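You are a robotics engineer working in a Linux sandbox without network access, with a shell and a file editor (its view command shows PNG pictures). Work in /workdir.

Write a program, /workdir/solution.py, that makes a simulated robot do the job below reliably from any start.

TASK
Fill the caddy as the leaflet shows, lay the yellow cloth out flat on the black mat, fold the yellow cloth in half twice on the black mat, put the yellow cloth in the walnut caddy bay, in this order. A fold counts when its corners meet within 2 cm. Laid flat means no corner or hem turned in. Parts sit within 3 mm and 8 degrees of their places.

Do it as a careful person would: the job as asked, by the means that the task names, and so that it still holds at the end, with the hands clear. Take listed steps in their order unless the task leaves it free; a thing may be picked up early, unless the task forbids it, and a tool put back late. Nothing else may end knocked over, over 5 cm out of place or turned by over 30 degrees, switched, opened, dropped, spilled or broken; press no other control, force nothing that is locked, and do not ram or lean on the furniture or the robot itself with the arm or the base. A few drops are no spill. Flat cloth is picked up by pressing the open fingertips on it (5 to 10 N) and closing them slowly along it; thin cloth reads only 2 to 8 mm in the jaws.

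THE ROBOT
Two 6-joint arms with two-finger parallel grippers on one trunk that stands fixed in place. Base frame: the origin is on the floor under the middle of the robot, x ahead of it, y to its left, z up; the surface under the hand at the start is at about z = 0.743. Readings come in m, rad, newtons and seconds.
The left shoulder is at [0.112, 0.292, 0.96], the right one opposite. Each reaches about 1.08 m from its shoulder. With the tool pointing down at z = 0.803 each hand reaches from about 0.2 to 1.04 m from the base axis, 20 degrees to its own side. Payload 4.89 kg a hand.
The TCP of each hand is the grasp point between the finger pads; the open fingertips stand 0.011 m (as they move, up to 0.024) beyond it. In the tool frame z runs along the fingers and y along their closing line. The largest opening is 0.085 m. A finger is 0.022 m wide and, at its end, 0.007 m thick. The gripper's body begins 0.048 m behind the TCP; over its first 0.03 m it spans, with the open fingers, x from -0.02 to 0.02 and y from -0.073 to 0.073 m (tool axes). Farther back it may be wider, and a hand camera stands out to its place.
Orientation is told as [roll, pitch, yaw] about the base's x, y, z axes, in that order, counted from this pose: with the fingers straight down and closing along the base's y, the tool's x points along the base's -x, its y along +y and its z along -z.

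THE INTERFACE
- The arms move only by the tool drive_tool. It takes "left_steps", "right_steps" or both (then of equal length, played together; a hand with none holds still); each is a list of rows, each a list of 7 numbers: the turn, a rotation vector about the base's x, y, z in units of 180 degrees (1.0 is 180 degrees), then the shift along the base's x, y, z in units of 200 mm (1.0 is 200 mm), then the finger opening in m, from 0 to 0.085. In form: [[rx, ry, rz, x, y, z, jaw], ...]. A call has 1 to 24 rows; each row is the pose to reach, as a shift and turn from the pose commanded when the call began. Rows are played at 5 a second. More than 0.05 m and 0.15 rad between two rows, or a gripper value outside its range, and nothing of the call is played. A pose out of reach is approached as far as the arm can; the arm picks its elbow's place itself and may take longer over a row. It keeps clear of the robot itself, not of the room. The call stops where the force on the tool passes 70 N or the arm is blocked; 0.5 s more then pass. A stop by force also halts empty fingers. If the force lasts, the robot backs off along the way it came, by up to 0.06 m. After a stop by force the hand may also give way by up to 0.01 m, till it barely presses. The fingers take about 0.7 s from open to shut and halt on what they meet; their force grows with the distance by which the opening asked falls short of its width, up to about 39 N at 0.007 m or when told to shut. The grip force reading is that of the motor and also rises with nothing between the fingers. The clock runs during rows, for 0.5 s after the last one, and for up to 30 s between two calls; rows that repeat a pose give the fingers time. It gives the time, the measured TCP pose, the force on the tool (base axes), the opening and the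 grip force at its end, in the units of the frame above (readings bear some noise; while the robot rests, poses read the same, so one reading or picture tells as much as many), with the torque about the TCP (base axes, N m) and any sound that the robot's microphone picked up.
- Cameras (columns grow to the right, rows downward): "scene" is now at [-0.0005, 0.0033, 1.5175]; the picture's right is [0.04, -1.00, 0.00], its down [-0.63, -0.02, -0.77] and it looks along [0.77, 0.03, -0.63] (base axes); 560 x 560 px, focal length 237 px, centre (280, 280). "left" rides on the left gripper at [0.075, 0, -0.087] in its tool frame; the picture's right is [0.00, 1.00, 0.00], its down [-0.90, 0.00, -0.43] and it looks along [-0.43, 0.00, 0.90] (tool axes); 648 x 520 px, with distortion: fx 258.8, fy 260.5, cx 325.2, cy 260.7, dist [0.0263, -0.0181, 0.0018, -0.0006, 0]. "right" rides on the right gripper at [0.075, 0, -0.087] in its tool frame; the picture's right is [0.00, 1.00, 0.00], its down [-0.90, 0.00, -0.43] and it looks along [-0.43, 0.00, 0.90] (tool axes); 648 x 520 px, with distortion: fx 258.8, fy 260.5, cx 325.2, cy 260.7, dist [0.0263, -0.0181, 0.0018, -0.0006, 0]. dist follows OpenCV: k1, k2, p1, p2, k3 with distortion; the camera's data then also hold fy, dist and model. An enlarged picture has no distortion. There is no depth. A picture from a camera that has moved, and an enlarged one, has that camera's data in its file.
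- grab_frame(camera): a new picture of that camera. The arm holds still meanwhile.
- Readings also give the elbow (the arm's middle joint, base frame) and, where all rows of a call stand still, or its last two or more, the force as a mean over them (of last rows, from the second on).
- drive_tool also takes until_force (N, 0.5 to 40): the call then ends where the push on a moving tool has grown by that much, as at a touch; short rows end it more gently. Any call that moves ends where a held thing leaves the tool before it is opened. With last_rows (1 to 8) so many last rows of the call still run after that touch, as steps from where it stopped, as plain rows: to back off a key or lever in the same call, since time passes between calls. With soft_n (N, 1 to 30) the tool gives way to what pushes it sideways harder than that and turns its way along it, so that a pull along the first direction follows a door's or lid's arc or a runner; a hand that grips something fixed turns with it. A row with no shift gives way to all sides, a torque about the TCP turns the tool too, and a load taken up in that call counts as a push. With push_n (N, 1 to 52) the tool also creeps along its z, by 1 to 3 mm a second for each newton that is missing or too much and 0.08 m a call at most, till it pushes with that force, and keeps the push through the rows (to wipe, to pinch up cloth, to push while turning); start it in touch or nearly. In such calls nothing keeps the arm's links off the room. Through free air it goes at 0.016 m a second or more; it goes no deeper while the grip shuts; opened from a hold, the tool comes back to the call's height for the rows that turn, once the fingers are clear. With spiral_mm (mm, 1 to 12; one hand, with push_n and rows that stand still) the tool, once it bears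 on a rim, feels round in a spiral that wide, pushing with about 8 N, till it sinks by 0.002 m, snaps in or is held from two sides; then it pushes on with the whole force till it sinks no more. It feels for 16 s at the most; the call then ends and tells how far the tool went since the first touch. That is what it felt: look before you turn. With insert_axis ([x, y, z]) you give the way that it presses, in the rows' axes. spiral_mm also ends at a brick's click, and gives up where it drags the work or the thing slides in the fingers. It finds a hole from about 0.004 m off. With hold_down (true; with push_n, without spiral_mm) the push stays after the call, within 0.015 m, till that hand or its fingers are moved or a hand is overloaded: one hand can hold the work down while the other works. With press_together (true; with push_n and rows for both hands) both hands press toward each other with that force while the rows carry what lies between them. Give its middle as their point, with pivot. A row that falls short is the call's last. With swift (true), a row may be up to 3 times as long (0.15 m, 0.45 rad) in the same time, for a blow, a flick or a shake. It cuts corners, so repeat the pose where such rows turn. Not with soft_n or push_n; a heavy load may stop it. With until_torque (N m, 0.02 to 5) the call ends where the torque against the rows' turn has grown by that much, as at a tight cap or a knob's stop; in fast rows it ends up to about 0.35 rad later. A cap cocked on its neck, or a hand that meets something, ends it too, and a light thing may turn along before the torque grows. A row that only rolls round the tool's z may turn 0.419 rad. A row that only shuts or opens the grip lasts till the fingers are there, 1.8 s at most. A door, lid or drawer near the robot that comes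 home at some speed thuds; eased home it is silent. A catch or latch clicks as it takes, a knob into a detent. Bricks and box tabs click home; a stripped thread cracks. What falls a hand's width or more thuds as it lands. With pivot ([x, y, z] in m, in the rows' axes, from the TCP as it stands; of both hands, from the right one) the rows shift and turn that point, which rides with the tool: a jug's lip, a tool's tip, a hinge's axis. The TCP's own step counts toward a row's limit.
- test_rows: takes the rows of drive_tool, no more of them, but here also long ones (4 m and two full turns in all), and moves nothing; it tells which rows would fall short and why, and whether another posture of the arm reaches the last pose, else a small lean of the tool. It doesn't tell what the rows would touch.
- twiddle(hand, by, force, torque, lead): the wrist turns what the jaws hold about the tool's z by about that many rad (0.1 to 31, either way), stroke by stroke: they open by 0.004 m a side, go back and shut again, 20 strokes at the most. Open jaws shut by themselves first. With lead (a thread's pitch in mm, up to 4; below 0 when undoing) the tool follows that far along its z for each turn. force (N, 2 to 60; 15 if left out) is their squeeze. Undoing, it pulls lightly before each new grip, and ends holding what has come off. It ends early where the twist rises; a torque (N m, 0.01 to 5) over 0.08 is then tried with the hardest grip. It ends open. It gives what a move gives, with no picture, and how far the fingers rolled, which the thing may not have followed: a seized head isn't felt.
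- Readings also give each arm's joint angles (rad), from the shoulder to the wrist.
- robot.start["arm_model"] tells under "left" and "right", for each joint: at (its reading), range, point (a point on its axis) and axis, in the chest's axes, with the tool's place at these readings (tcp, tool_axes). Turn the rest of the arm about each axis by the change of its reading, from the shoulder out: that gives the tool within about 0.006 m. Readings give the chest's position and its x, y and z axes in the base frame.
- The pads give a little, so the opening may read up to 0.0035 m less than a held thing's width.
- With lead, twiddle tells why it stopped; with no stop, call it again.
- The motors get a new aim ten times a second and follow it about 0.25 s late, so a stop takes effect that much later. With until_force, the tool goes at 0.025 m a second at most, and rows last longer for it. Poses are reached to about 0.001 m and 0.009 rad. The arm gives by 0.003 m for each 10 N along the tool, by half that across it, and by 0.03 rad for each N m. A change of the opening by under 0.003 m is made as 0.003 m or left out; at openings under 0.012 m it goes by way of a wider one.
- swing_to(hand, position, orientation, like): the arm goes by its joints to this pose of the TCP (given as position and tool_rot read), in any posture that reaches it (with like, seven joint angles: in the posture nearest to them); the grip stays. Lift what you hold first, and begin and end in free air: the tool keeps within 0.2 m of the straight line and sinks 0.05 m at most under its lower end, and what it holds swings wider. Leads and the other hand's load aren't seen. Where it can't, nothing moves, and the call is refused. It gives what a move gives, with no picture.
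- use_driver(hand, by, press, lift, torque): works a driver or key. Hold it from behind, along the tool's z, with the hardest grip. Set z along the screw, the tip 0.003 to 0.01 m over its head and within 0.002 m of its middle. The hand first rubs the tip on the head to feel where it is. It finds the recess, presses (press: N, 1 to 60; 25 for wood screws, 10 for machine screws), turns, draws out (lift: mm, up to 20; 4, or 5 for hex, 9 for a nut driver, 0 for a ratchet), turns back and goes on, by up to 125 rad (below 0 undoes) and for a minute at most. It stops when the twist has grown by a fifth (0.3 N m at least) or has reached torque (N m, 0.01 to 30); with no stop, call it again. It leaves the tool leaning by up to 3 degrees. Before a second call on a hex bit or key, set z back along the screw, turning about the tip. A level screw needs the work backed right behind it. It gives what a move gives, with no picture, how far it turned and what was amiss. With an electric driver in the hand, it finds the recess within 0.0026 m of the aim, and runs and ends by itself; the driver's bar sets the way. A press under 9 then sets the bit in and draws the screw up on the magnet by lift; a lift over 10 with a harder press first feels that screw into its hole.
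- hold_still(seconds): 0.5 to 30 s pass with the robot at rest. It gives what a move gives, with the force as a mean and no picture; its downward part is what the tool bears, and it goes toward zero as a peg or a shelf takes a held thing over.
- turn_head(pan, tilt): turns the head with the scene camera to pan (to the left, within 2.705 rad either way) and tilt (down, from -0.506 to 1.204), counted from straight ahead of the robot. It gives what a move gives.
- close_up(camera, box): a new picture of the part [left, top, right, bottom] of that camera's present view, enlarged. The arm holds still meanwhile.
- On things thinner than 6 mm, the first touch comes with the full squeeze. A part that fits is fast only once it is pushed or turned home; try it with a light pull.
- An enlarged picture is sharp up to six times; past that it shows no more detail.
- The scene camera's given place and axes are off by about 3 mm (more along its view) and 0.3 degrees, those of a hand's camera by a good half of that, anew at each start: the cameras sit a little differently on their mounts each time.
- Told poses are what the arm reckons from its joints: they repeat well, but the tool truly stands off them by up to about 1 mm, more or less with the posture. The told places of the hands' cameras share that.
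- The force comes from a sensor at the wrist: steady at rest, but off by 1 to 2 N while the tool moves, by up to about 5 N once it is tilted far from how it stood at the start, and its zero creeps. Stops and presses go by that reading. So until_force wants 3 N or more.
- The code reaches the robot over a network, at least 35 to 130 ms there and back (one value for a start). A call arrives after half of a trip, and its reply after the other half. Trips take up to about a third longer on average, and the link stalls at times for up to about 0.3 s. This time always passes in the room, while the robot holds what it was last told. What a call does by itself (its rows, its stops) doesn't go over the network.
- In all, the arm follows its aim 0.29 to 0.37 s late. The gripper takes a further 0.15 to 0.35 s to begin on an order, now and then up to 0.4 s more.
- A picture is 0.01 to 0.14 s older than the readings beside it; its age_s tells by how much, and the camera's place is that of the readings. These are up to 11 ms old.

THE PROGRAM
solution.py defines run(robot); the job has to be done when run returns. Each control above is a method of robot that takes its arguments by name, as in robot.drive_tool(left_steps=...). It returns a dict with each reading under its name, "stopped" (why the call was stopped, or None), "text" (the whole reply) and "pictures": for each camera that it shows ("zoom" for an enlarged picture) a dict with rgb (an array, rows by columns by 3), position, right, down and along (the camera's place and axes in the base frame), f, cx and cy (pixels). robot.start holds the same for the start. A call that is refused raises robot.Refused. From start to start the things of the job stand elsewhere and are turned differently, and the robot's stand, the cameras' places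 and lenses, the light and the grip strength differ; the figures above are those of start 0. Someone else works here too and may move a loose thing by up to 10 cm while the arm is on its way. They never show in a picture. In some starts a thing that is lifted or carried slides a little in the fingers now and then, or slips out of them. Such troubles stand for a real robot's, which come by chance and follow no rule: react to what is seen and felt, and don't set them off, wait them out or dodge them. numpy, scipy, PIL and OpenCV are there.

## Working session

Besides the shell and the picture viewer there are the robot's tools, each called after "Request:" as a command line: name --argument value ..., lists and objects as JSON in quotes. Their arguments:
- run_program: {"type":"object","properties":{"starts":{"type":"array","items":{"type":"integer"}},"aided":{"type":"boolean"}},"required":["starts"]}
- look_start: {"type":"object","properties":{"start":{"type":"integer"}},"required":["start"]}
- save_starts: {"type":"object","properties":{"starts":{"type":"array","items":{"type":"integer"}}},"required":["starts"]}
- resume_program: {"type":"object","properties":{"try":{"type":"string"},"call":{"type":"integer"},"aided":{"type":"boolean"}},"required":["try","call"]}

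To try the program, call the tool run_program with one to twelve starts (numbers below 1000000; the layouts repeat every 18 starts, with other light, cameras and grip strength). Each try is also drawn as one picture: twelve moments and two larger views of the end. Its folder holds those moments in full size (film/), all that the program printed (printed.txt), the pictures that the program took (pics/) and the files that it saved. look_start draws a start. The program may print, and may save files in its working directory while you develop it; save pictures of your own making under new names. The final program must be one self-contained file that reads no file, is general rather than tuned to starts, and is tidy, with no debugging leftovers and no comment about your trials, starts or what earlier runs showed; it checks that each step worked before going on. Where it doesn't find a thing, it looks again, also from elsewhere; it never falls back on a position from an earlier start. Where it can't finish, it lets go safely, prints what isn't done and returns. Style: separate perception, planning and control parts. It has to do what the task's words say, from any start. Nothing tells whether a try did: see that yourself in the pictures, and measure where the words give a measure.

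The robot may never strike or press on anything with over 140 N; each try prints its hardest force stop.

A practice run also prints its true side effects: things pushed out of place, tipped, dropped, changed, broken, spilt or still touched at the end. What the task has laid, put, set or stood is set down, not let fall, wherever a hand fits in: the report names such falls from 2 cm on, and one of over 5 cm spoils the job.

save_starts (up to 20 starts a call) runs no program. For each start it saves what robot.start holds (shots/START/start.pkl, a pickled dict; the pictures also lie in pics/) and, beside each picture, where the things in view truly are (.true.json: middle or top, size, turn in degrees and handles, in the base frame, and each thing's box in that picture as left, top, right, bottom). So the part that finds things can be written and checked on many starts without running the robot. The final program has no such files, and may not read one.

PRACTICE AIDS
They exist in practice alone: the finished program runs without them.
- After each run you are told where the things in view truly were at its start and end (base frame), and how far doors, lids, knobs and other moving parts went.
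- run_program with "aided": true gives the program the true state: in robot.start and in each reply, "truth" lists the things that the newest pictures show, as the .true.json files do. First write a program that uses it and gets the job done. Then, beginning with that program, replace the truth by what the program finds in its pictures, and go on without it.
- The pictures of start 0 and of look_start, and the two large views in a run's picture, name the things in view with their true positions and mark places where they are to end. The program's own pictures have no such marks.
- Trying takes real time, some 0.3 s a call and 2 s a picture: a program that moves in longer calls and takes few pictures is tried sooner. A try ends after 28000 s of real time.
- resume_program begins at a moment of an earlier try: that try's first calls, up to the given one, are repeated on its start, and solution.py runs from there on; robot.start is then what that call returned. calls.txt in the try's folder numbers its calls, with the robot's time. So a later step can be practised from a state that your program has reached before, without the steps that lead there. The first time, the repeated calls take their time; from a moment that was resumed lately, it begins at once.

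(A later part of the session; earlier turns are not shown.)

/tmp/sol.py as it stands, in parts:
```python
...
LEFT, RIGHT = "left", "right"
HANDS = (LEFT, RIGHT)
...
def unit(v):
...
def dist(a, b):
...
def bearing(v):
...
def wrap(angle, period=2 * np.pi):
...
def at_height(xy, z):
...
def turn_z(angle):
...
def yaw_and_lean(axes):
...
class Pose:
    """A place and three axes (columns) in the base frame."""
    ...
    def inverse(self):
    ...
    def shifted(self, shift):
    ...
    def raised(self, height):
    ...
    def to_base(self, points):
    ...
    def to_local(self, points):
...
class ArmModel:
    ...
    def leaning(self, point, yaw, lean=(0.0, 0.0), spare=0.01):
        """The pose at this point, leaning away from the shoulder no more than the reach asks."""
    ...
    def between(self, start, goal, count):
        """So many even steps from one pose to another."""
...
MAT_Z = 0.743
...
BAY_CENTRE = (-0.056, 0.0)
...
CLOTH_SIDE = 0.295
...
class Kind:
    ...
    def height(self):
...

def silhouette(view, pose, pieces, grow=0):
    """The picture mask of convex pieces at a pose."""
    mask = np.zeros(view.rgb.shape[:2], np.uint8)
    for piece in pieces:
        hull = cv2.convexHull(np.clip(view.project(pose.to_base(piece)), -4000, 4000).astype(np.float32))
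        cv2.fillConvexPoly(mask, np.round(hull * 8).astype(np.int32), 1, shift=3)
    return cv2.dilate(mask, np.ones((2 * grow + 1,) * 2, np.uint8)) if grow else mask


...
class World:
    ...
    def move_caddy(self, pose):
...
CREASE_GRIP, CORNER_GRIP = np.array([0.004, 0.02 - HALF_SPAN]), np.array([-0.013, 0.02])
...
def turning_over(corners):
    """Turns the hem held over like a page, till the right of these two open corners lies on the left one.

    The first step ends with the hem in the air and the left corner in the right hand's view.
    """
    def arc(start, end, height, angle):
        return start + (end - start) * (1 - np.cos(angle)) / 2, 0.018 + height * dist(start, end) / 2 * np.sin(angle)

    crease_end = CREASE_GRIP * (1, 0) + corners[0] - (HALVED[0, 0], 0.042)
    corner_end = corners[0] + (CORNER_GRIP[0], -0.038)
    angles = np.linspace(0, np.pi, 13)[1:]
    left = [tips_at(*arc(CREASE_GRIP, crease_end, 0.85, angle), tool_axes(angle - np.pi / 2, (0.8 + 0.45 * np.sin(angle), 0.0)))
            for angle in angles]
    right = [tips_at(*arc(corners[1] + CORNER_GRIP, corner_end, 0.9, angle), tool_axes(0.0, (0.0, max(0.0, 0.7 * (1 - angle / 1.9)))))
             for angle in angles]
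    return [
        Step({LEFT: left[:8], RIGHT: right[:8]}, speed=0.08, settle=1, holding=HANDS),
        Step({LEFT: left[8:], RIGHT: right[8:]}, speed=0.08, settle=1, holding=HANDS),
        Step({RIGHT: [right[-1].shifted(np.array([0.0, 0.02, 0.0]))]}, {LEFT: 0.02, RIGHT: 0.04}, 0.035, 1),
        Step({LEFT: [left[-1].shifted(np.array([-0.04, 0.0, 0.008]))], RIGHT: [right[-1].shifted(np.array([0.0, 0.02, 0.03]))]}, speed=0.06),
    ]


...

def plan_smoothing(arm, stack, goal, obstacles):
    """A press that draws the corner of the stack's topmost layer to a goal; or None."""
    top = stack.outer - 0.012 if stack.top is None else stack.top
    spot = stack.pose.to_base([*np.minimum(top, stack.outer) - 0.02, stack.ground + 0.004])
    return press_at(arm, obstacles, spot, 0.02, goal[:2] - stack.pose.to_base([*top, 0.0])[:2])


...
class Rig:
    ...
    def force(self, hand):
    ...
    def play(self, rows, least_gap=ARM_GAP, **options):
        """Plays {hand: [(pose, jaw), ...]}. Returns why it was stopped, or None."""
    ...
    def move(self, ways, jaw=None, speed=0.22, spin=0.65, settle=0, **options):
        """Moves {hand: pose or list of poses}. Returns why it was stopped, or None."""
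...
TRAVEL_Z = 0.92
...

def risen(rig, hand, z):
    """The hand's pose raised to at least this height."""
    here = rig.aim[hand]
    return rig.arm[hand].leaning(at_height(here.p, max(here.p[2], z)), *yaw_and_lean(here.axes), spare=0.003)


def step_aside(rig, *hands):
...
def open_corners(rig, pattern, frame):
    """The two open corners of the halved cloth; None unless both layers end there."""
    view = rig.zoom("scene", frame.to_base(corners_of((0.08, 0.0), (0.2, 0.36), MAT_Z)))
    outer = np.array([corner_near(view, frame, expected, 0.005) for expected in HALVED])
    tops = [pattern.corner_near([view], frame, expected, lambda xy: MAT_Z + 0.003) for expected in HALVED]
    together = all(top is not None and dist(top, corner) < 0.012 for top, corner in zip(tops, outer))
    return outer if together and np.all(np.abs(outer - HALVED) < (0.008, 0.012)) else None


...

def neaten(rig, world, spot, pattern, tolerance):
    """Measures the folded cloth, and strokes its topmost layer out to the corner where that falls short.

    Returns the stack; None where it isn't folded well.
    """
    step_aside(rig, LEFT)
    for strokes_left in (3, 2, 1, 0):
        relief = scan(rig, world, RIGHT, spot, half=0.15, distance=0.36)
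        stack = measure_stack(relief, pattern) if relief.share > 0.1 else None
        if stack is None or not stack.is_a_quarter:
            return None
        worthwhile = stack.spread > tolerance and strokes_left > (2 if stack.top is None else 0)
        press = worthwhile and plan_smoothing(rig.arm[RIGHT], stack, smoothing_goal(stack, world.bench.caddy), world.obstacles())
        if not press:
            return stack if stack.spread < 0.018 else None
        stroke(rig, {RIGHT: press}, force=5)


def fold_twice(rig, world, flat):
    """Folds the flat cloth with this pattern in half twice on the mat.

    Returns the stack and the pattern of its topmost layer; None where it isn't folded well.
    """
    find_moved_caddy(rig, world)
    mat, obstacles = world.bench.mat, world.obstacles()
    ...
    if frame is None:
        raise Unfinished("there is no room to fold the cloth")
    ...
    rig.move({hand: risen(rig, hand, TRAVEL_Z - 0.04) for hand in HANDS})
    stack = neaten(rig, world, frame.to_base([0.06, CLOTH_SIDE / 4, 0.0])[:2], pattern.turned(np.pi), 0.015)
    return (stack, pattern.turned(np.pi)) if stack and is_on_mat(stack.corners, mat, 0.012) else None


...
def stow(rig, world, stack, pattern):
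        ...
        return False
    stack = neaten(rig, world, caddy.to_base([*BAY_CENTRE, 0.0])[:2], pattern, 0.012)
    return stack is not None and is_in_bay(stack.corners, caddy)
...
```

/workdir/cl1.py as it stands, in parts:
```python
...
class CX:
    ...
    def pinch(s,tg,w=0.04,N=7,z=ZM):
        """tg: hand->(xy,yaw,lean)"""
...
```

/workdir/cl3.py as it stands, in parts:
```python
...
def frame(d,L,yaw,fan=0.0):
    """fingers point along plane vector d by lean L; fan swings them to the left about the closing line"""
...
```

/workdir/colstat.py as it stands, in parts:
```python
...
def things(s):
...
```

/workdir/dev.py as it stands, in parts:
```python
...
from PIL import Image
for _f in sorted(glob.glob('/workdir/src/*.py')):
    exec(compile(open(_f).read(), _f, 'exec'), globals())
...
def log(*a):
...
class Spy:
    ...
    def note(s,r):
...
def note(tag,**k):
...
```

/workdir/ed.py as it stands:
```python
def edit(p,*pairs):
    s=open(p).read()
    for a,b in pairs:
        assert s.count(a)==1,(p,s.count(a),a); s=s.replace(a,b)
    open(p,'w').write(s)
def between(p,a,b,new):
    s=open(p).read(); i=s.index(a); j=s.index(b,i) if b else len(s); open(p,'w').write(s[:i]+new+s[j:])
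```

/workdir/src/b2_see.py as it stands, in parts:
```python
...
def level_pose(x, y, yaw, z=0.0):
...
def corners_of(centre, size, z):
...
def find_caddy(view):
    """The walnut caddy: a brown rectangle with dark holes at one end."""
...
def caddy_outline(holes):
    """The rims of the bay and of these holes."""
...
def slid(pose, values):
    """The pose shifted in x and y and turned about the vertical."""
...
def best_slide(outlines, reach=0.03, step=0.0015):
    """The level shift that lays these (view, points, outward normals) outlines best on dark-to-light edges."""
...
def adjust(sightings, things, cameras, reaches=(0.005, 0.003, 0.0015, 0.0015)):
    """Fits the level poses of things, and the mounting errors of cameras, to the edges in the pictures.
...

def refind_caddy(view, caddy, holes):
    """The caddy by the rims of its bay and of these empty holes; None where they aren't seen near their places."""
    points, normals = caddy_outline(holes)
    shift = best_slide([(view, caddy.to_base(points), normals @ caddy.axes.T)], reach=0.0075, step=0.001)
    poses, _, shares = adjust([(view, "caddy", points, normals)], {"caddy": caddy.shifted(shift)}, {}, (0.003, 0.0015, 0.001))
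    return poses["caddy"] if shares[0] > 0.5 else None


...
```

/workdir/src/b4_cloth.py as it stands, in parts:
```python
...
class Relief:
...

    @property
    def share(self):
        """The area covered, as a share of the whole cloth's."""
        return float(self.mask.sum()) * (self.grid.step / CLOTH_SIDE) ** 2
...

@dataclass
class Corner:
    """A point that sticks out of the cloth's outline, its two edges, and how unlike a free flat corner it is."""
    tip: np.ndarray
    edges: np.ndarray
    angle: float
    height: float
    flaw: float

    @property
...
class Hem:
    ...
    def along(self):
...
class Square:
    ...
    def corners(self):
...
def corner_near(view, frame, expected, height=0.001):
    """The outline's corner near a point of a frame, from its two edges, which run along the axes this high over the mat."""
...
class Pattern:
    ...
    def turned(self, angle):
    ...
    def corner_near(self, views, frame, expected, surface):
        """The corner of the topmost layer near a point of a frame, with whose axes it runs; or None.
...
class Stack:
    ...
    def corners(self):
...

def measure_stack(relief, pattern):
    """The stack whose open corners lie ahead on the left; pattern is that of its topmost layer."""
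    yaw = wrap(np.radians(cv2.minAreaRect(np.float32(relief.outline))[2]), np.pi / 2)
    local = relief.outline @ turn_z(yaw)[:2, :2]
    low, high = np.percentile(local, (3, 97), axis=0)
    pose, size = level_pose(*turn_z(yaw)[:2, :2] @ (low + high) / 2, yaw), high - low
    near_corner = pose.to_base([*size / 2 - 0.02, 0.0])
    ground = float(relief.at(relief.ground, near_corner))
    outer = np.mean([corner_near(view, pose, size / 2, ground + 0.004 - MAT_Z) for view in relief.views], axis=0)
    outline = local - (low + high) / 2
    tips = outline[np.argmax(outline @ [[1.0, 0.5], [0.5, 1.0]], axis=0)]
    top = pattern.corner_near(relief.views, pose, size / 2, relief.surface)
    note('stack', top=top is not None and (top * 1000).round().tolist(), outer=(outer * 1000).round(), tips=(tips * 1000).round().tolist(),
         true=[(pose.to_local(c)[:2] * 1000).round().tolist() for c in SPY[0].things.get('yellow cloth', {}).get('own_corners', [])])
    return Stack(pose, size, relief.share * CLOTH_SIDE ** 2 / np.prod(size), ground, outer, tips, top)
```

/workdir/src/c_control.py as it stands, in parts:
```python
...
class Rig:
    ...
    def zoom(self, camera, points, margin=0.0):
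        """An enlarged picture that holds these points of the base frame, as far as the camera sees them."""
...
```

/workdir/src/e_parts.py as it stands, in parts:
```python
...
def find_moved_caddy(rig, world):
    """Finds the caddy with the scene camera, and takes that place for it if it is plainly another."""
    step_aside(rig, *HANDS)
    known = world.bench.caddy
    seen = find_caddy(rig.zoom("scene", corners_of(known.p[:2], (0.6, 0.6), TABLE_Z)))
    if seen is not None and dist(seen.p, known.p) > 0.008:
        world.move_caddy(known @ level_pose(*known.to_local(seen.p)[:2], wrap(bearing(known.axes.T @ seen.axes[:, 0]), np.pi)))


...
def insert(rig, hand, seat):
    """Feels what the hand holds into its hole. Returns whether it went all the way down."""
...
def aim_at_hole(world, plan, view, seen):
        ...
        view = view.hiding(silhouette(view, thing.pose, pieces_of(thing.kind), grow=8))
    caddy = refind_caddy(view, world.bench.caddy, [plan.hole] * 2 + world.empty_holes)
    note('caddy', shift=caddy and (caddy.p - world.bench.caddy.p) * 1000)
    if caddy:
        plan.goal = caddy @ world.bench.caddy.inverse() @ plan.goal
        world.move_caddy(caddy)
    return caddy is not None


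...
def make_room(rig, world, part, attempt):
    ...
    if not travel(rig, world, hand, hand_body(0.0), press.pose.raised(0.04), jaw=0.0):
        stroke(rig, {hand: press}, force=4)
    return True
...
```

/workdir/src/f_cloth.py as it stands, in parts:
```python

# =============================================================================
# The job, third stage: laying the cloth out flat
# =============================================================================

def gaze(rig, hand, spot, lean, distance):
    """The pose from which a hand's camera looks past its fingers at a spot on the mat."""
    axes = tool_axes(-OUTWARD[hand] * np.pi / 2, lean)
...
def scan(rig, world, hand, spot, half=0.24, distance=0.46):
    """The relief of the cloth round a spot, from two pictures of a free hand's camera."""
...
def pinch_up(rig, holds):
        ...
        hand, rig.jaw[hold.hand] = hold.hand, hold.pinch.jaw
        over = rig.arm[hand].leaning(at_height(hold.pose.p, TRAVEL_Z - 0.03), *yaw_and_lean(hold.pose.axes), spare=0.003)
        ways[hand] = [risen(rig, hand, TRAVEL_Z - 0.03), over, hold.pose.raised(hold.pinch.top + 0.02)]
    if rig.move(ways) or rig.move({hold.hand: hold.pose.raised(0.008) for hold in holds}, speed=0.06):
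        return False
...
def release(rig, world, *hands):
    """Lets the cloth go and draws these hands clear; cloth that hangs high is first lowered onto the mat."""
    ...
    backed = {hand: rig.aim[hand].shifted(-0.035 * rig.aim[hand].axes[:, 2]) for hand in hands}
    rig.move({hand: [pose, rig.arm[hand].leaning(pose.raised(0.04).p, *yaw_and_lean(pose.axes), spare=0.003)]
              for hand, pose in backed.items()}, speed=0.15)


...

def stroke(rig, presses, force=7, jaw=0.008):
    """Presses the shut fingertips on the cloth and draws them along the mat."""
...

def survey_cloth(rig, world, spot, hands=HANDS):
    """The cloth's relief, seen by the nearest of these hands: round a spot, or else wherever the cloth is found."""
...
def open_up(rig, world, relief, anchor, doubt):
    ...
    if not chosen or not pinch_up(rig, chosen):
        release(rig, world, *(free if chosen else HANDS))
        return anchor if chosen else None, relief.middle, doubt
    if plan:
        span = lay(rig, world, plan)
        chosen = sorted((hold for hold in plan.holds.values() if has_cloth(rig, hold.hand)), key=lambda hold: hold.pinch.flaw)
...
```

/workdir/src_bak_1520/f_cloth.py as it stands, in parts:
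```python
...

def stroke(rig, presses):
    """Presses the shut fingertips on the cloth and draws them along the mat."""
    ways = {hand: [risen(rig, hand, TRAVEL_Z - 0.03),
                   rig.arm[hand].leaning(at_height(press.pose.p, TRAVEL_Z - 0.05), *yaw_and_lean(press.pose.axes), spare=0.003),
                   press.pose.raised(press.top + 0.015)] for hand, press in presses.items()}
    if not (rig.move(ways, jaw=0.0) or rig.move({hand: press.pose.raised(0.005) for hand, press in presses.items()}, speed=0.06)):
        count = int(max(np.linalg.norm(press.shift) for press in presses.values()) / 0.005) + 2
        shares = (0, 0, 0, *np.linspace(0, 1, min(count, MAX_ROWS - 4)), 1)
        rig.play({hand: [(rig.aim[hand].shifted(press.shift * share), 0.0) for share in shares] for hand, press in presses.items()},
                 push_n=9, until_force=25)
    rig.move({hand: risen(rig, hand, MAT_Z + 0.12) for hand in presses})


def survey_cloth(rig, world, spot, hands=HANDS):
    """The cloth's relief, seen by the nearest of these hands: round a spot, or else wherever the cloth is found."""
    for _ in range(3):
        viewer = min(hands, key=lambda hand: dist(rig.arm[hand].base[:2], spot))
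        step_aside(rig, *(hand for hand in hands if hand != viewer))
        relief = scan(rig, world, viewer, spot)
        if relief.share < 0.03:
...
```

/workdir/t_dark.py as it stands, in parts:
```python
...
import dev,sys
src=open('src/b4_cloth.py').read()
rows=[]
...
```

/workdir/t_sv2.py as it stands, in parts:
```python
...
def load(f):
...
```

```bash
cd /workdir; cp -r src src_bak_1930; cat > /tmp/e.py <<'EOF'
import sys; sys.path.insert(0,'/workdir')
from ed import edit, between
edit('src/b2_see.py',
('''def refind_caddy(view, caddy, holes):
    """The caddy by the rims of its bay and of these empty holes; None where they aren't seen near their places."""
    points, normals = caddy_outline(holes)
    shift = best_slide([(view, caddy.to_base(points), normals @ caddy.axes.T)], reach=0.0075, step=0.001)
    poses, _, shares = adjust([(view, "caddy", points, normals)], {"caddy": caddy.shifted(shift)}, {}, (0.003, 0.0015, 0.001))
    return poses["caddy"] if shares[0] > 0.5 else None
''','''def fit_caddy(view, caddy, holes, reach=0.0075, step=0.001):
    """The caddy near this pose, by the rims of its bay and of these empty holes, and the share of them that is seen."""
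    points, normals = caddy_outline(holes)
    shift = best_slide([(view, caddy.to_base(points), normals @ caddy.axes.T)], reach, step)
    poses, _, shares = adjust([(view, "caddy", points, normals)], {"caddy": caddy.shifted(shift)}, {}, (0.003, 0.0015, 0.001))
    return poses["caddy"], shares[0]


def track_caddy(view, caddy, holes):
    """The caddy where it is plainly seen to have gone from this pose; else None."""
    near, share = fit_caddy(view, caddy, holes, reach=0.003)
    if share > 0.7 and dist(near.p, caddy.p) < 0.004:
        return None
    fits = [fit_caddy(view, slid(caddy, (0, 0, yaw)), holes, 0.11, 0.002) for yaw in np.linspace(-0.2, 0.2, 9)]
    far, best = max(fits, key=lambda fit: fit[1])
    return far if best > max(0.6, share + 0.1) or dist(far.p, near.p) < 0.002 < best - 0.6 else None
'''))
edit('src/e_parts.py',
('''    caddy = refind_caddy(view, world.bench.caddy, [plan.hole] * 2 + world.empty_holes)
    note('caddy', shift=caddy and (caddy.p - world.bench.caddy.p) * 1000)
    if caddy:
        plan.goal = caddy @ world.bench.caddy.inverse() @ plan.goal
        world.move_caddy(caddy)
    return caddy is not None
''','''    caddy, share = fit_caddy(view, world.bench.caddy, [plan.hole] * 2 + world.empty_holes)
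    note('caddy', shift=(caddy.p - world.bench.caddy.p) * 1000, share=round(share, 2))
    if share > 0.5:
        plan.goal = caddy @ world.bench.caddy.inverse() @ plan.goal
        world.move_caddy(caddy)
    return share > 0.5
'''),
('''    """Finds the caddy with the scene camera, and takes that place for it if it is plainly another."""
    step_aside(rig, *HANDS)
    known = world.bench.caddy
    seen = find_caddy(rig.zoom("scene", corners_of(known.p[:2], (0.6, 0.6), TABLE_Z)))
    if seen is not None and dist(seen.p, known.p) > 0.008:
        world.move_caddy(known @ level_pose(*known.to_local(seen.p)[:2], wrap(bearing(known.axes.T @ seen.axes[:, 0]), np.pi)))
''','''    """Looks with the scene camera whether the caddy still stands where it stood."""
    step_aside(rig, *HANDS)
    known = world.bench.caddy
    seen = track_caddy(rig.zoom("scene", corners_of(known.p[:2], (0.52, 0.42), TABLE_Z)), known, world.empty_holes)
    note('tracked', shift=seen and (seen.p - known.p) * 1000)
    if seen:
        world.move_caddy(seen)
'''))
EOF
python3 /tmp/e.py; cat > t_tc.py <<'EOF'
import sys; sys.path.insert(0,'/workdir')
from dev import *
rng=np.random.default_rng(0)
for f in sorted(glob.glob('runs/07[01]_*/n*_survey.pkl')):
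    k,truth=pickle.load(open(f,'rb'))
    vs=[v for v in k['views'] if v.camera=='scene']
    if len(vs)<2: continue
    v=vs[1]; c=k['bench'].caddy
    holes=list(HOLES[len(k['seated']):])
    t=[x for x in truth or [] if 'caddy' in x['name'] and 'bay' not in x['name']]
    for hs in (holes,[]):
        t0=time.time(); near,share=fit_caddy(v,c,hs,0.003)
        d=rng.uniform(-0.07,0.07,2); c2=slid(c,(*d,rng.uniform(-0.15,0.15)))
        r=track_caddy(v,c2,hs)
        print(f[5:-11],len(hs),'share %.2f'%share,((near.p-c.p)*1000).round(1)[:2],'| moved->',r and ((r.p-c.p)*1000).round(1)[:2], t and ((t[0]['centre']-c.p)*1000).round(1)[:2],'%.0fs'%(time.time()-t0))
EOF
timeout 500 python3 t_tc.py 2>&1 | head -50
```

```text
(no output)
```

```bash
cd /workdir; ls runs/071_start117 | head -20; ls runs/07[01]_*/n*_survey.pkl | wc -l; timeout 100 python3 t_tc.py; echo rc $?; free -m
```

```text
calls.txt
film
film.png
log.txt
n000_survey.jpg
n000_survey.pkl
n001_close.jpg
n001_close.pkl
n002_carried.jpg
n002_carried.pkl
n003_put.jpg
n003_put.pkl
n004_close.jpg
n004_close.pkl
n005_carried.jpg
n005_carried.pkl
n006_put.jpg
n006_put.pkl
n007_close.jpg
n007_close.pkl
122
rc 124
               total        used        free      shared  buff/cache   available
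Mem:            3984         359        3327          13         546        3625
Swap:              0           0           0
```

```bash
cd /workdir; sed -i "s/for f in sorted(glob.glob('runs\/07\[01\]_\*\/n\*_survey.pkl')):/for f in sorted(glob.glob('runs\/07[01]_*\/n*_survey.pkl'))[3::12]:/" t_tc.py; timeout 60 python3 -u t_tc.py; echo rc $?
```

```text
070_start20/n010 8 share 0.99 [0.5 0.5] | moved-> [0.5 0.5] [] 7s
070_start20/n010 0 share 1.00 [0.3 0.6] | moved-> [0.3 0.6] [] 1s
070_start22/n015 8 share 0.96 [-0.2  0.7] | moved-> [-0.2  0.7] [] 6s
070_start22/n015 0 share 0.95 [-0.4  0.7] | moved-> [-0.4  0.7] [] 2s
070_start22/n042 7 share 0.10 [-3.   2.6] | moved-> [ 37.  -29.5] [] 6s
070_start22/n042 0 share 0.17 [-2.9  2.5] | moved-> [ 36.8 -29.5] [] 2s
070_start22/n060 7 share 0.09 [-2.5  2.4] | moved-> [ 37.  -29.6] [] 6s
070_start22/n060 0 share 0.20 [-0.1 -1. ] | moved-> [ 36.8 -29.6] [] 1s
070_start26/n018 8 share 0.97 [0.6 0.5] | moved-> [0.6 0.5] [0.5 0.7] 6s
070_start26/n018 0 share 1.00 [0.5 0.5] | moved-> [0.5 0.5] [0.5 0.7] 2s
070_start26/n088 1 share 1.00 [ 0.2 -0.1] | moved-> [ 0.2 -0.1] [0.3 0.2] 3s
070_start26/n088 0 share 1.00 [ 0.2 -0.1] | moved-> [ 0.2 -0.1] [0.3 0.2] 2s
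070_start27/n028 7 share 0.95 [0.2 0.5] | moved-> [0.2 0.5] [] 6s
070_start27/n028 0 share 0.98 [-0.   0.6] | moved-> [-0.   0.6] [] 2s
070_start27/n043 7 share 0.97 [-0.  -1.3] | moved-> [-0.  -1.3] [] 7s
rc 124
```

```bash
cd /workdir; cat > /tmp/e.py <<'EOF'
import sys; sys.path.insert(0,'/workdir')
from ed import edit, between
between('src/b2_see.py','def track_caddy','def silhouette','''def track_caddy(view, caddy, holes):
    """The caddy at this pose or within a hand's width of it; None where it isn't plainly seen."""
    searches = [(0.0, 0.003, 0.001)] + [(yaw, 0.11, 0.002) for yaw in sorted(np.linspace(-0.3, 0.3, 13), key=abs)]
    fits = (fit_caddy(view, slid(caddy, (0, 0, yaw)), holes, reach, step) for yaw, reach, step in searches)
    return next((pose for pose, share in fits if share > 0.7), None)


''')
edit('src/e_parts.py',('''    if seen:
        world.move_caddy(seen)
''','''    if seen and dist(seen.p, known.p) > 0.003:
        world.move_caddy(seen)
'''),("stroke(rig, {hand: press}, force=4)","stroke(rig, {hand: press})"))
between('src/f_cloth.py','def stroke(','def survey_cloth','''def stroke(rig, presses):
    """Presses the nearly shut fingertips lightly on something and draws it along."""
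    ways = {hand: [risen(rig, hand, TRAVEL_Z - 0.03), lifted_to(rig.arm[hand], press.pose, TRAVEL_Z - 0.05),
                   press.pose.raised(press.top + 0.015)] for hand, press in presses.items()}
    touches = {hand: press.pose.raised(0.005) for hand, press in presses.items()}
    if not (rig.move(ways, jaw=STROKE_JAW) or rig.move(touches, speed=0.06)):
        count = int(max(np.linalg.norm(press.shift) for press in presses.values()) / 0.02) + 2
        paths = [np.linspace(press.tautening, press.shift, count) for press in presses.values()]
        starts = {hand: rig.aim[hand].p for hand in presses}
        for goals in zip(*paths):
            if any(abs(rig.force(hand)[2] / STROKE_FORCE - 1) > 0.45 for hand in presses):
                rig.play({hand: [(rig.aim[hand], STROKE_JAW)] * 4 for hand in presses}, push_n=STROKE_FORCE)
            rig.move({hand: Pose(at_height(starts[hand] + goal, rig.aim[hand].p[2]), rig.aim[hand].axes)
                      for hand, goal in zip(presses, goals)}, speed=0.025, until_force=15)
            note('leg', F=('S' if rig.reading['stopped'] else '') + '/'.join('%d,%d' % (np.hypot(*rig.force(h)[:2]), rig.force(h)[2]) for h in presses))
    rig.move({hand: risen(rig, hand, MAT_Z + 0.12) for hand in presses})


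''')
edit('src/f_cloth.py',
('''# =============================================================================

def gaze(''','''# =============================================================================

STROKE_JAW, STROKE_FORCE = 0.008, 4


def gaze('''),
('''        over = rig.arm[hand].leaning(at_height(hold.pose.p, TRAVEL_Z - 0.03), *yaw_and_lean(hold.pose.axes), spare=0.003)
        ways[hand] = [risen(rig, hand, TRAVEL_Z - 0.03), over, hold.pose.raised(hold.pinch.top + 0.02)]
''','''        over = lifted_to(rig.arm[hand], hold.pose, TRAVEL_Z - 0.03)
        ways[hand] = [risen(rig, hand, TRAVEL_Z - 0.03), over, hold.pose.raised(hold.pinch.top + 0.02)]
'''),
('''    rig.move({hand: [pose, rig.arm[hand].leaning(pose.raised(0.04).p, *yaw_and_lean(pose.axes), spare=0.003)]
              for hand, pose in backed.items()}, speed=0.15)
''','''    rig.move({hand: [pose, lifted_to(rig.arm[hand], pose, pose.p[2] + 0.04)] for hand, pose in backed.items()}, speed=0.15)
'''),
('''        release(rig, world, *(free if chosen else HANDS))
        return anchor if chosen else None, relief.middle, doubt
''','''        release(rig, world, *(free if chosen else HANDS))
        tried = unit(np.mean([hold.pinch.spot for hold in chosen], axis=0) - relief.middle) if chosen else doubt
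        return anchor if chosen else None, relief.middle, tried
'''))
edit('src/d_survey.py',
('''def risen(rig, hand, z):
    """The hand's pose raised to at least this height."""
    here = rig.aim[hand]
    return rig.arm[hand].leaning(at_height(here.p, max(here.p[2], z)), *yaw_and_lean(here.axes), spare=0.003)
''','''def lifted_to(arm, pose, z):
    """The pose at this height, leaning as the reach asks."""
    return arm.leaning(at_height(pose.p, z), *yaw_and_lean(pose.axes), spare=0.003)


def risen(rig, hand, z):
    """The hand's pose raised to at least this height."""
    return lifted_to(rig.arm[hand], rig.aim[hand], max(rig.aim[hand].p[2], z))
'''))
between('src/g_fold.py','def neaten(','def fold_twice','''def check_stack(rig, world, spot, pattern, tolerance):
    """The folded cloth round a spot; None unless it is a quarter whose corners meet within the tolerance."""
    step_aside(rig, LEFT)
    relief = scan(rig, world, RIGHT, spot, half=0.15, distance=0.36)
    stack = measure_stack(relief, pattern) if relief.share > 0.1 else None
    note('folded', relief=relief, stack=stack and ((stack.size * 1000).round(), round(stack.fill, 2), round(float(stack.spread), 3)))
    return stack if stack and stack.is_a_quarter and stack.spread < tolerance else None


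''')
edit('src/g_fold.py',
("stack = neaten(rig, world, frame.to_base([0.06, CLOTH_SIDE / 4, 0.0])[:2], pattern.turned(np.pi), 0.015)","stack = check_stack(rig, world, frame.to_base([0.06, CLOTH_SIDE / 4, 0.0])[:2], pattern.turned(np.pi), 0.018)"),
("stack = neaten(rig, world, caddy.to_base([*BAY_CENTRE, 0.0])[:2], pattern, 0.012)","stack = check_stack(rig, world, caddy.to_base([*BAY_CENTRE, 0.0])[:2], pattern, 0.0195)"),
("< (0.008, 0.012))","< (0.0055, 0.012))"))
s=open('src/b9zz_plan_fold.py').read(); s=s[:s.index('def plan_smoothing')].rstrip()+'\n'
s=s.replace("corner_end = corners[0] + (CORNER_GRIP[0], -0.038)","corner_end = corners[0] + (CORNER_GRIP[0] + 0.004, -0.04)")
open('src/b9zz_plan_fold.py','w').write(s)
between('src/b4_cloth.py','@dataclass\nclass Stack','    @property\n    def corners(self):\n        return self.pose.to_base(corners_of((0, 0), self.size','''@dataclass
class Stack:
    """The box round the folded cloth, the share of it that is covered, and how far apart its open corners lie."""
    pose: Pose
    size: np.ndarray
    fill: float
    spread: float

''')
s=open('src/b4_cloth.py').read()
s=s[:s.index('    @property\n    def spread(self):')].rstrip()+'''


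def measure_stack(relief, pattern):
    """The stack whose open corners lie ahead on the left; pattern is that of its topmost layer.

    The lower layers' corners show as the points of the outline that stick out the most.
    """
    yaw = wrap(np.radians(cv2.minAreaRect(np.float32(relief.outline))[2]), np.pi / 2)
    local = relief.outline @ turn_z(yaw)[:2, :2]
    low, high = np.percentile(local, (3, 97), axis=0)
    pose, size = level_pose(*turn_z(yaw)[:2, :2] @ (low + high) / 2, yaw), high - low
    outline = local - (low + high) / 2
    tips = outline[np.argmax(outline @ [[1.0, 0.5], [0.5, 1.0]], axis=0)]
    top = pattern.corner_near(relief.views, pose, size / 2, relief.surface)
    note('stack', top=top is not None and (top * 1000).round().tolist(), tips=(tips * 1000).round().tolist(),
         true=[(pose.to_local(c)[:2] * 1000).round().tolist() for c in SPY[0].things.get('yellow cloth', {}).get('own_corners', [])])
    spread = np.inf if top is None else spatial.distance.pdist([top, *tips, tips.max(0) + 0.002]).max()
    return Stack(pose, size, relief.share * CLOTH_SIDE ** 2 / np.prod(size), spread)
'''
open('src/b4_cloth.py','w').write(s)
EOF
python3 /tmp/e.py; python3 build.py /tmp/sol.py; sed -n '/^class Stack/,/^def measure_stack/p' src/b4_cloth.py; cat drv_full.py; cat build.py
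```

```text
unused in explain image
unused import numpy
dups [] lines 3092 longest 141 over 130: 20
class Stack:
    """The box round the folded cloth, the share of it that is covered, and how far apart its open corners lie."""
    pose: Pose
    size: np.ndarray
    fill: float
    spread: float

    @property
    def corners(self):
        return self.pose.to_base(corners_of((0, 0), self.size, 0.0))[:, :2]

    @property
    def is_a_quarter(self):
        return bool(np.all(np.abs(self.size - CLOTH_SIDE / 2) < 0.016)) and self.fill > 0.9


def measure_stack(relief, pattern):
import sys; sys.path.insert(0,'/workdir')
from dev import *
def run(robot):
    g=begin(robot)
    try:
        w=World(set_up(g)); BENCH[0]=w.bench; fill_caddy(g,w); put_cloth_away(g,w); print('done',SPY[0].n)
    except Unfinished as e: print('FAIL',e)
    finally: hands_off(g)
"""src/*.py -> one file without the note() calls; reports unused names and long lines"""
import ast,glob,sys,re,collections
HEAD='''"""Fills a caddy with its parts, lays a cloth flat, folds it twice and puts it in the caddy's bay.

The file runs from geometry and the looks of the things, through perception, planning and control, to the job's stages.
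"""
'''
src=''.join(open(f).read() for f in sorted(glob.glob('/workdir/src/*.py')))
lines=src.split('\n'); drop=set()
for n in ast.walk(ast.parse(src)):
    if isinstance(n,ast.Expr) and isinstance(n.value,ast.Call) and getattr(n.value.func,'id','')=='note': drop|=set(range(n.lineno-1,n.end_lineno))
out=HEAD+'\n'.join(l for i,l in enumerate(lines) if i not in drop)
tree=ast.parse(out); assert not re.search(r'\bnote\(|SPY',out)
use=collections.Counter([n.id for n in ast.walk(tree) if isinstance(n,ast.Name) and isinstance(n.ctx,ast.Load)]+[n.attr for n in ast.walk(tree) if isinstance(n,ast.Attribute) and isinstance(n.ctx,ast.Load)])
for n in ast.walk(tree):
    if isinstance(n,(ast.FunctionDef,ast.ClassDef)) and not use[n.name] and not n.name.startswith('__') and n.name!='run': print('unused',n.name)
    if isinstance(n,ast.FunctionDef):
        loads={m.id for m in ast.walk(n) if isinstance(m,ast.Name) and isinstance(m.ctx,ast.Load)}
        st={m.id for m in ast.walk(n) if isinstance(m,ast.Name) and isinstance(m.ctx,ast.Store)}|{a.arg for a in n.args.args}
        for x in st-loads-{'_','self','cls'}: print('unused in',n.name,x)
    if isinstance(n,ast.AnnAssign) and not use[n.target.id]: print('unused field',n.target.id)
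    if isinstance(n,ast.Attribute) and isinstance(n.ctx,ast.Store) and not use[n.attr]: print('unused attr',n.attr)
for n in tree.body:
    if isinstance(n,ast.Assign):
        for m in ast.walk(n):
            if isinstance(m,ast.Name) and isinstance(m.ctx,ast.Store) and not use[m.id]: print('unused const',m.id)
    if isinstance(n,(ast.Import,ast.ImportFrom)):
        for a in n.names:
            if not use[a.name]: print('unused import',a.name)
names=collections.Counter(n.name for n in tree.body if isinstance(n,(ast.FunctionDef,ast.ClassDef)))
print('dups',[k for k,v in names.items() if v>1],'lines',out.count('\n'),'longest',max(map(len,out.split('\n'))),'over 130:',sum(len(l)>130 for l in out.split('\n')))
open(sys.argv[1] if len(sys.argv)>1 else '/workdir/solution.py','w').write(out)
```

```bash
cd /workdir; python3 build.py
```

```text
unused in explain image
unused import numpy
dups [] lines 3092 longest 141 over 130: 20
```

Request:
run_program --starts '[126,130]'

```text
start 126: the program ran to its end; ended at 1858 s after 871 calls; force stops 0; side effects: none; picture: runs/073_start126/film.png
truly, at the start (base frame, m): table oil bottle middle [0.774, 0.377, 0.784], turned -178.0 degrees; wood soap bottle middle [0.806, 0.225, 0.78], turned -103.0 degrees; touch up pen middle [0.813, 0.435, 0.792], turned -90.0 degrees; cork block middle [0.894, 0.285, 0.763], turned 140.0 degrees; wax tin middle [0.736, 0.256, 0.758], turned 47.0 degrees; wax applicator middle [0.879, 0.463, 0.765], turned 92.0 degrees; filler stick middle [0.839, 0.501, 0.766], turned -176.0 degrees; filler stick middle [0.669, 0.337, 0.766], turned -126.0 degrees; filler stick middle [0.958, 0.379, 0.766], turned -73.0 degrees; yellow cloth middle [0.576, 0.372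, 0.762], its own corners [[0.529, 0.411, 0.741], [0.563, 0.317, 0.741], [0.535, 0.358, 0.789], [0.609, 0.491, 0.741]], 20% lying open; black mat top [0.662, 0.015, 0.743], turned -90.0 degrees; walnut caddy bay top [0.601, -0.305, 0.746], turned -90.0 degrees; pen holder middle [0.747, 0.435, 0.752], turned -90.0 degrees
truly, at the end (base frame, m): table oil bottle middle [0.785, -0.23, 0.802], turned -178.0 degrees; wood soap bottle middle [0.788, -0.286, 0.798], turned -73.0 degrees; touch up pen middle [0.792, -0.333, 0.802], turned -90.0 degrees; cork block middle [0.791, -0.382, 0.781], turned 91.0 degrees; wax tin middle [0.735, -0.229, 0.776], turned 46.0 degrees; wax applicator middle [0.735, -0.286, 0.783], turned 91.0 degrees; filler stick middle [0.732, -0.33, 0.784], turned 180.0 degrees; filler stick middle [0.732, -0.362, 0.784], turned -90.0 degrees; filler stick middle [0.731, -0.395, 0.784], turned -90.0 degrees; yellow cloth middle [0.597, -0.309, 0.75], its own corners [[0.644, -0.228, 0.762], [0.666, -0.235, 0.752], [0.666, -0.233, 0.752], [0.649, -0.239, 0.753]], 26% lying open; black mat top [0.662, 0.015, 0.743], turned -90.0 degrees; walnut caddy bay top [0.601, -0.305, 0.746], turned -90.0 degrees; pen holder middle [0.747, 0.435, 0.752], turned -90.0 degrees; walnut caddy middle [0.657, -0.305, 0.757], turned -90.0 degrees

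start 130: the program ran to its end; ended at 3813 s after 1785 calls; force stops 0; side effects: none; picture: runs/073_start130/film.png
truly, at the start (base frame, m): table oil bottle middle [0.905, 0.586, 0.784], turned 81.0 degrees; wood soap bottle middle [0.968, 0.547, 0.78], turned -161.0 degrees; touch up pen middle [0.9, 0.453, 0.792], turned -95.0 degrees; cork block middle [0.781, 0.546, 0.763], turned -55.0 degrees; wax tin middle [0.874, 0.313, 0.758], turned -114.0 degrees; wax applicator middle [1.094, 0.405, 0.765], turned 1.0 degrees; filler stick middle [0.773, 0.304, 0.766], turned 63.0 degrees; filler stick middle [0.783, 0.27, 0.766], turned 39.0 degrees; filler stick middle [0.959, 0.347, 0.766], turned 80.0 degrees; yellow cloth middle [0.699, 0.384, 0.762], its own corners [[0.639, 0.388, 0.741], [0.692, 0.307, 0.74], [0.654, 0.358, 0.781], [0.712, 0.508, 0.741]], 22% lying open; black mat top [0.762, 0.065, 0.743], turned -90.0 degrees; walnut caddy bay top [0.701, -0.255, 0.746], turned -90.0 degrees; walnut caddy middle [0.757, -0.255, 0.757], turned -90.0 degrees; pen holder middle [0.834, 0.458, 0.752], turned -95.0 degrees
truly, at the end (base frame, m): table oil bottle middle [0.885, -0.179, 0.802], turned 81.0 degrees; wood soap bottle middle [0.886, -0.236, 0.798], turned -131.0 degrees; touch up pen middle [0.891, -0.284, 0.802], turned -91.0 degrees; cork block middle [0.89, -0.332, 0.781], turned -90.0 degrees; wax tin middle [0.835, -0.178, 0.776], turned -118.0 degrees; wax applicator middle [0.835, -0.236, 0.783], turned 0.0 degrees; filler stick middle [0.83, -0.345, 0.784], turned 0.0 degrees; filler stick middle [0.831, -0.312, 0.784], turned -1.0 degrees; filler stick middle [0.83, -0.28, 0.784], turned 90.0 degrees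; yellow cloth middle [0.671, 0.082, 0.745], its own corners [[0.73, -0.061, 0.762], [0.729, 0.231, 0.76], [0.739, 0.231, 0.746], [0.731, -0.06, 0.758]], 50% lying open; black mat top [0.762, 0.065, 0.743], turned -90.0 degrees; walnut caddy bay top [0.701, -0.255, 0.746], turned -90.0 degrees
Stopped, because the cloth could not be folded and put in the bay. Not done: laying the cloth flat, folding it twice and putting it in the bay.
```

```bash
cd /workdir; ps aux --sort=-%cpu | head -5 | cut -c1-150; ls -la --time-style=full-iso runs/073_start126 runs/073_start130 | cut -c30-120; ls runs/073_start130/pics | wc -l; ls -l --time-style=+%H:%M:%S runs/073_start130/pics/*.png | awk 'NR%15==1{print $6,$7}'; head -5 runs/073_start130/calls.txt | cut -c1-200
```

```text
USER       PID %CPU %MEM    VSZ   RSS TTY      STAT START   TIME COMMAND
root         1  0.4  0.3  67004 14240 ?        S<Ll 06:03   3:57 /process_api --firecracker-init --addr 0.0.0.0:2024 --max-ws-buffer-size 32768 --bloc
root     10204  0.3  0.0      0     0 ?        I    15:15   1:40 [kdamond.0]
root     13265  0.0  0.0      0     0 ?        I    19:31   0:00 [kworker/1:1-virtio_vsock]


 4096 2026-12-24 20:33:50.616036775 +0000 .
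 4096 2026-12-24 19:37:12.172189395 +0000 ..
19963 1970-01-01 00:00:00.000000000 +0000 calls.txt
 4096 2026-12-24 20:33:50.524036779 +0000 film
06322 1970-01-01 00:00:00.000000000 +0000 film.png
12288 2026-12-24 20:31:48.945575701 +0000 pics
    0 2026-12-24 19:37:12.573942441 +0000 printed.txt
54640 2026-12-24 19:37:12.177166273 +0000 solution.py



 4096 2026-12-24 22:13:45.451767553 +0000 .
 4096 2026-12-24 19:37:12.172189395 +0000 ..
42357 1970-01-01 00:00:00.000000000 +0000 calls.txt
 4096 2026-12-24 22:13:45.327767559 +0000 film
75748 1970-01-01 00:00:00.000000000 +0000 film.png
20480 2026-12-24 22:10:01.782046768 +0000 pics
  144 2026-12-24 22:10:17.139776908 +0000 printed.txt
54640 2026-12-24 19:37:11.296781155 +0000 solution.py
608
00:00:00 runs/073_start130/pics/000_left.png
00:00:00 runs/073_start130/pics/023_zoom.png
00:00:00 runs/073_start130/pics/1017_zoom.png
00:00:00 runs/073_start130/pics/1119_zoom.png
00:00:00 runs/073_start130/pics/1193_zoom.png
00:00:00 runs/073_start130/pics/1275_zoom.png
00:00:00 runs/073_start130/pics/1385_zoom.png
00:00:00 runs/073_start130/pics/1442_zoom.png
00:00:00 runs/073_start130/pics/1536_zoom.png
00:00:00 runs/073_start130/pics/1635_zoom.png
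00:00:00 runs/073_start130/pics/1742_zoom.png
00:00:00 runs/073_start130/pics/1829_zoom.png
00:00:00 runs/073_start130/pics/250_zoom.png
00:00:00 runs/073_start130/pics/311_zoom.png
00:00:00 runs/073_start130/pics/443_zoom.png
00:00:00 runs/073_start130/pics/511_zoom.png
00:00:00 runs/073_start130/pics/627_zoom.png
00:00:00 runs/073_start130/pics/734_zoom.png
00:00:00 runs/073_start130/pics/818_zoom.png
00:00:00 runs/073_start130/pics/878_zoom.png
00:00:00 runs/073_start130/pics/975_zoom.png
1 2.8 s drive_tool
2 2.9 s close_up
3 4.9 s close_up
4 10.0 s drive_tool
5 10.1 s close_up
```

View /workdir/runs/073_start130/film.png

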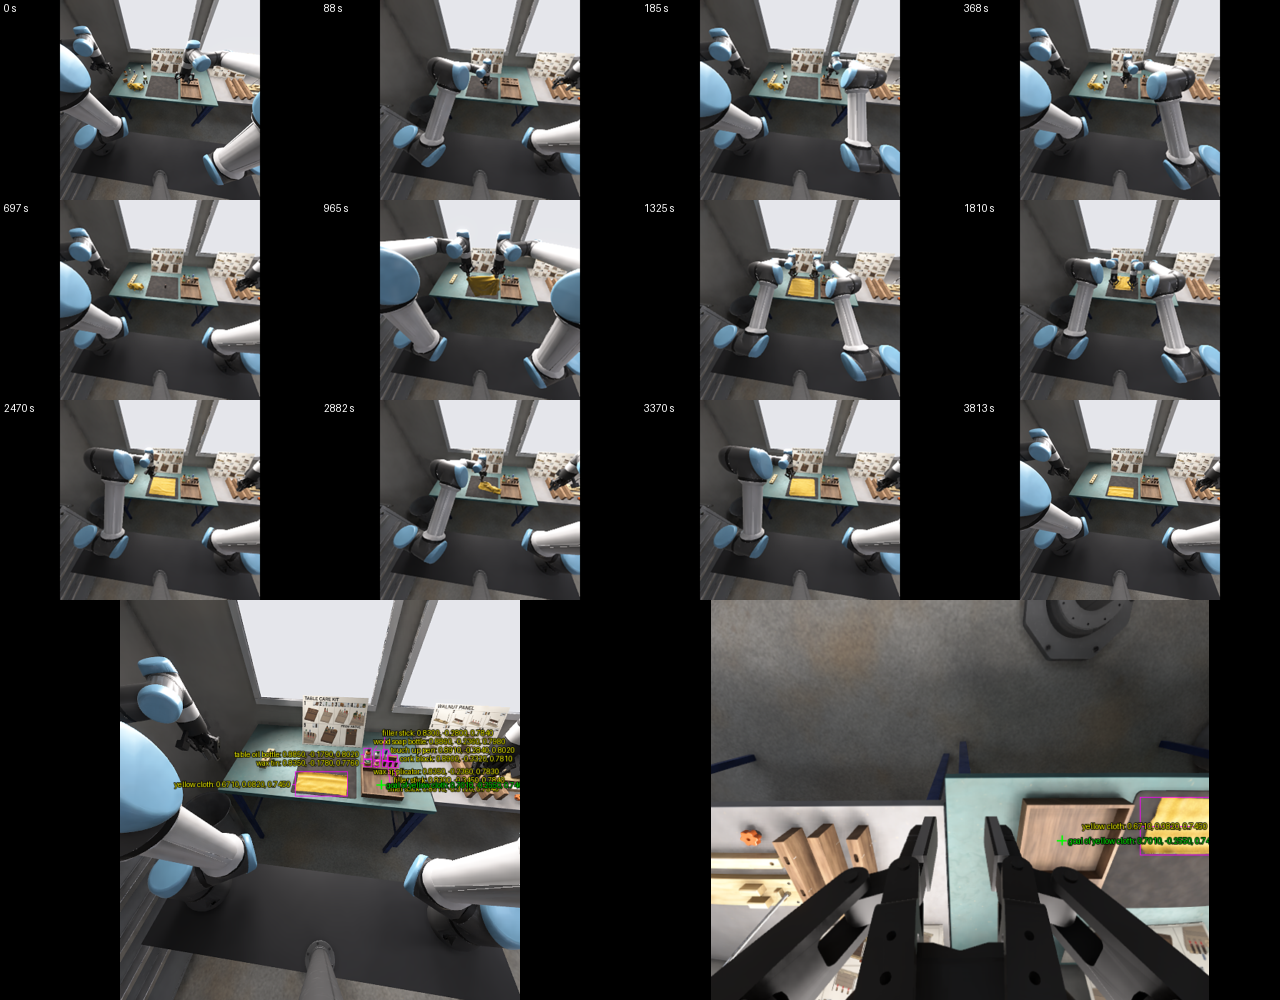

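```bash
cd /workdir; python3 - <<'EOF'
import glob,os,re,collections
for p in ('061','063','065','068','069','070','071','072'):
    for r in sorted(glob.glob(f'runs/{p}_*')):
        t0=os.path.getmtime(r+'/solution.py'); t1=os.path.getmtime(r+'/log.txt'); t2=os.path.getmtime(r)
        d=collections.defaultdict(lambda:[0,0.]); last=0
        for l in open(r+'/log.txt'):
            m=re.match(r'#\d+ (\w+) real ([\d.]+) t=([\d.]+|None)',l)
            if m:
                d[m[1]][0]+=1; d[m[1]][1]+=float(m[2])
                if m[3]!='None': last=float(m[3])
        print(r[5:],'wall %.0f/%.0f'%(t1-t0,t2-t0),'sim %.0f'%last,{k[:5]:(v[0],round(v[1]/v[0],1)) for k,v in d.items() if v[0]>3},'robot %.0f'%sum(v[1] for v in d.values()))
EOF
```

```text
061_start0 wall 161/175 sim 438 {'drive': (33, 4.4), 'close': (8, 1.0)} robot 154
063_start10 wall 846/861 sim 522 {'drive': (169, 4.4), 'close': (53, 0.9)} robot 798
063_start13 wall 677/693 sim 422 {'drive': (137, 4.3), 'close': (47, 1.0)} robot 639
063_start17 wall 928/945 sim 561 {'drive': (194, 4.3), 'close': (49, 0.9)} robot 885
063_start2 wall 819/834 sim 521 {'drive': (165, 4.4), 'close': (51, 0.9)} robot 776
063_start8 wall 701/715 sim 369 {'drive': (118, 5.3), 'close': (43, 1.1)} robot 673
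063_start9 wall 992/1009 sim 544 {'drive': (174, 5.2), 'close': (51, 0.9)} robot 948
065_start1 wall 1196/1216 sim 661 {'drive': (213, 5.1), 'close': (63, 1.0)} robot 1139
065_start11 wall 1424/1447 sim 768 {'drive': (253, 5.1), 'close': (63, 1.0)} robot 1362
065_start17 wall 1019/1044 sim 617 {'drive': (206, 4.4), 'close': (57, 0.9)} robot 964
065_start5 wall 1305/1326 sim 710 {'drive': (240, 4.9), 'close': (64, 0.9)} robot 1247
065_start7 wall 1400/1422 sim 784 {'drive': (241, 5.3), 'close': (59, 1.0)} robot 1338
065_start9 wall 1105/1126 sim 659 {'drive': (207, 4.8), 'close': (57, 0.9)} robot 1050
068_start0 wall 305/321 sim 560 {'drive': (73, 3.8), 'close': (16, 0.8)} robot 293
069_start1 wall 1470/1490 sim 674 {'drive': (223, 6.1), 'close': (59, 0.9)} robot 1421
069_start11 wall 1214/1232 sim 596 {'drive': (195, 5.7), 'close': (59, 1.0)} robot 1167
069_start17 wall 1163/1180 sim 533 {'drive': (180, 6.0), 'close': (55, 0.9)} robot 1127
069_start7 wall 1029/1054 sim 492 {'drive': (165, 5.7), 'close': (53, 1.0)} robot 985
069_start8 wall 1536/1559 sim 691 {'drive': (234, 6.1), 'close': (67, 1.0)} robot 1486
069_start9 wall 704/718 sim 298 {'drive': (95, 6.7), 'close': (35, 0.9)} robot 671
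070_start20 wall 1487/1542 sim 1622 {'drive': (573, 1.7), 'close': (256, 0.9)} robot 1202
070_start22 wall 3184/3280 sim 3415 {'drive': (1000, 1.9), 'close': (528, 1.0)} robot 2430
070_start26 wall 2014/2069 sim 2251 {'drive': (738, 1.7), 'close': (389, 0.9)} robot 1609
070_start27 wall 3401/3469 sim 3666 {'drive': (1090, 2.0), 'close': (583, 0.9)} robot 2649
071_start111 wall 3976/4040 sim 2560 {'drive': (977, 3.5), 'close': (272, 0.9)} robot 3728
071_start116 wall 2517/2589 sim 1644 {'drive': (639, 3.5), 'close': (166, 0.9)} robot 2391
071_start117 wall 1237/1287 sim 1308 {'drive': (556, 1.7), 'close': (179, 0.9)} robot 1122
071_start121 wall 3605/3682 sim 2419 {'drive': (891, 3.6), 'close': (251, 0.9)} robot 3400
072_start116 wall 1626/1657 sim 879 {'drive': (301, 5.0), 'close': (72, 1.0)} robot 1575
072_start121 wall 1490/1521 sim 862 {'drive': (334, 4.1), 'close': (74, 1.0)} robot 1439
```

```bash
cd /workdir; cat runs/073_start130/pics/1017_zoom.json | head -c 600; echo; cat > idx.py <<'EOF'
import sys,glob,json,re,os
import numpy as np
r=glob.glob('runs/'+sys.argv[1])[0]
calls=[l.split() for l in open(r+'/calls.txt')]
pics=sorted(glob.glob(r+'/pics/*_zoom.json'),key=lambda f:int(os.path.basename(f).split('_')[0]))
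cu=[c for c in calls if c[3]=='close_up']
print(len(pics),len(cu))
out=[]
for f,c in zip(pics,cu):
    d=json.load(open(f)); p=d['position']
    if float(c[1])>float(sys.argv[2]): out.append('%s@%s/%d:%s'%(os.path.basename(f).split('_')[0],c[0],float(c[1]),'S' if p[2]>1.45 else '%.2f'%(p[2]-0.743)))
print(' '.join(out))
print([ (c[0],c[1]) for c in calls if c[3]=='test_rows'])
EOF
python3 idx.py 073_start126 1000
```

```text
{"position": [0.7886, 0.1297, 1.1956], "right": [0.9986, -0.0009, -0.053], "down": [0.0232, -0.8919, 0.4517], "along": [-0.0477, -0.4523, -0.8906], "f": 492.0, "cx": 317.7, "cy": 484.5, "age_s": 0.02}
134 134
564@509/1003:0.45 567@511/1005:0.45 580@524/1046:0.45 582@526/1048:0.45 599@542/1093:0.45 601@544/1095:0.45 616@558/1124:0.45 618@560/1125:0.45 632@574/1154:0.45 634@576/1155:0.45 649@590/1201:0.45 651@592/1202:0.45 663@604/1226:0.45 665@606/1228:0.45 667@608/1233:S 677@617/1262:S 693@633/1298:0.22 700@640/1313:0.35 702@642/1314:0.35 705@644/1319:S 707@646/1324:0.45 709@648/1325:0.45 726@665/1374:0.45 728@667/1376:0.45 737@675/1407:0.45 739@677/1409:0.45 741@679/1411:0.45 743@681/1413:0.45 754@692/1445:0.45 756@694/1447:0.45 758@696/1449:0.45 760@698/1451:0.45 777@714/1497:0.45 779@716/1499:0.45 795@732/1544:0.45 798@734/1546:0.45 814@750/1589:0.45 816@752/1591:0.45 828@764/1616:0.45 830@766/1618:0.45 842@777/1641:0.45 844@779/1643:0.45 856@791/1665:0.45 858@793/1667:0.45 872@807/1710:0.45 874@809/1711:0.45 888@822/1737:0.45 890@824/1739:0.45 892@826/1744:S 901@835/1772:S 917@851/1807:0.22 925@858/1823:0.35 927@860/1824:0.35 935@868/1851:0.35 937@870/1853:0.35
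[('609', '1234.2'), ('827', '1744.7')]
```

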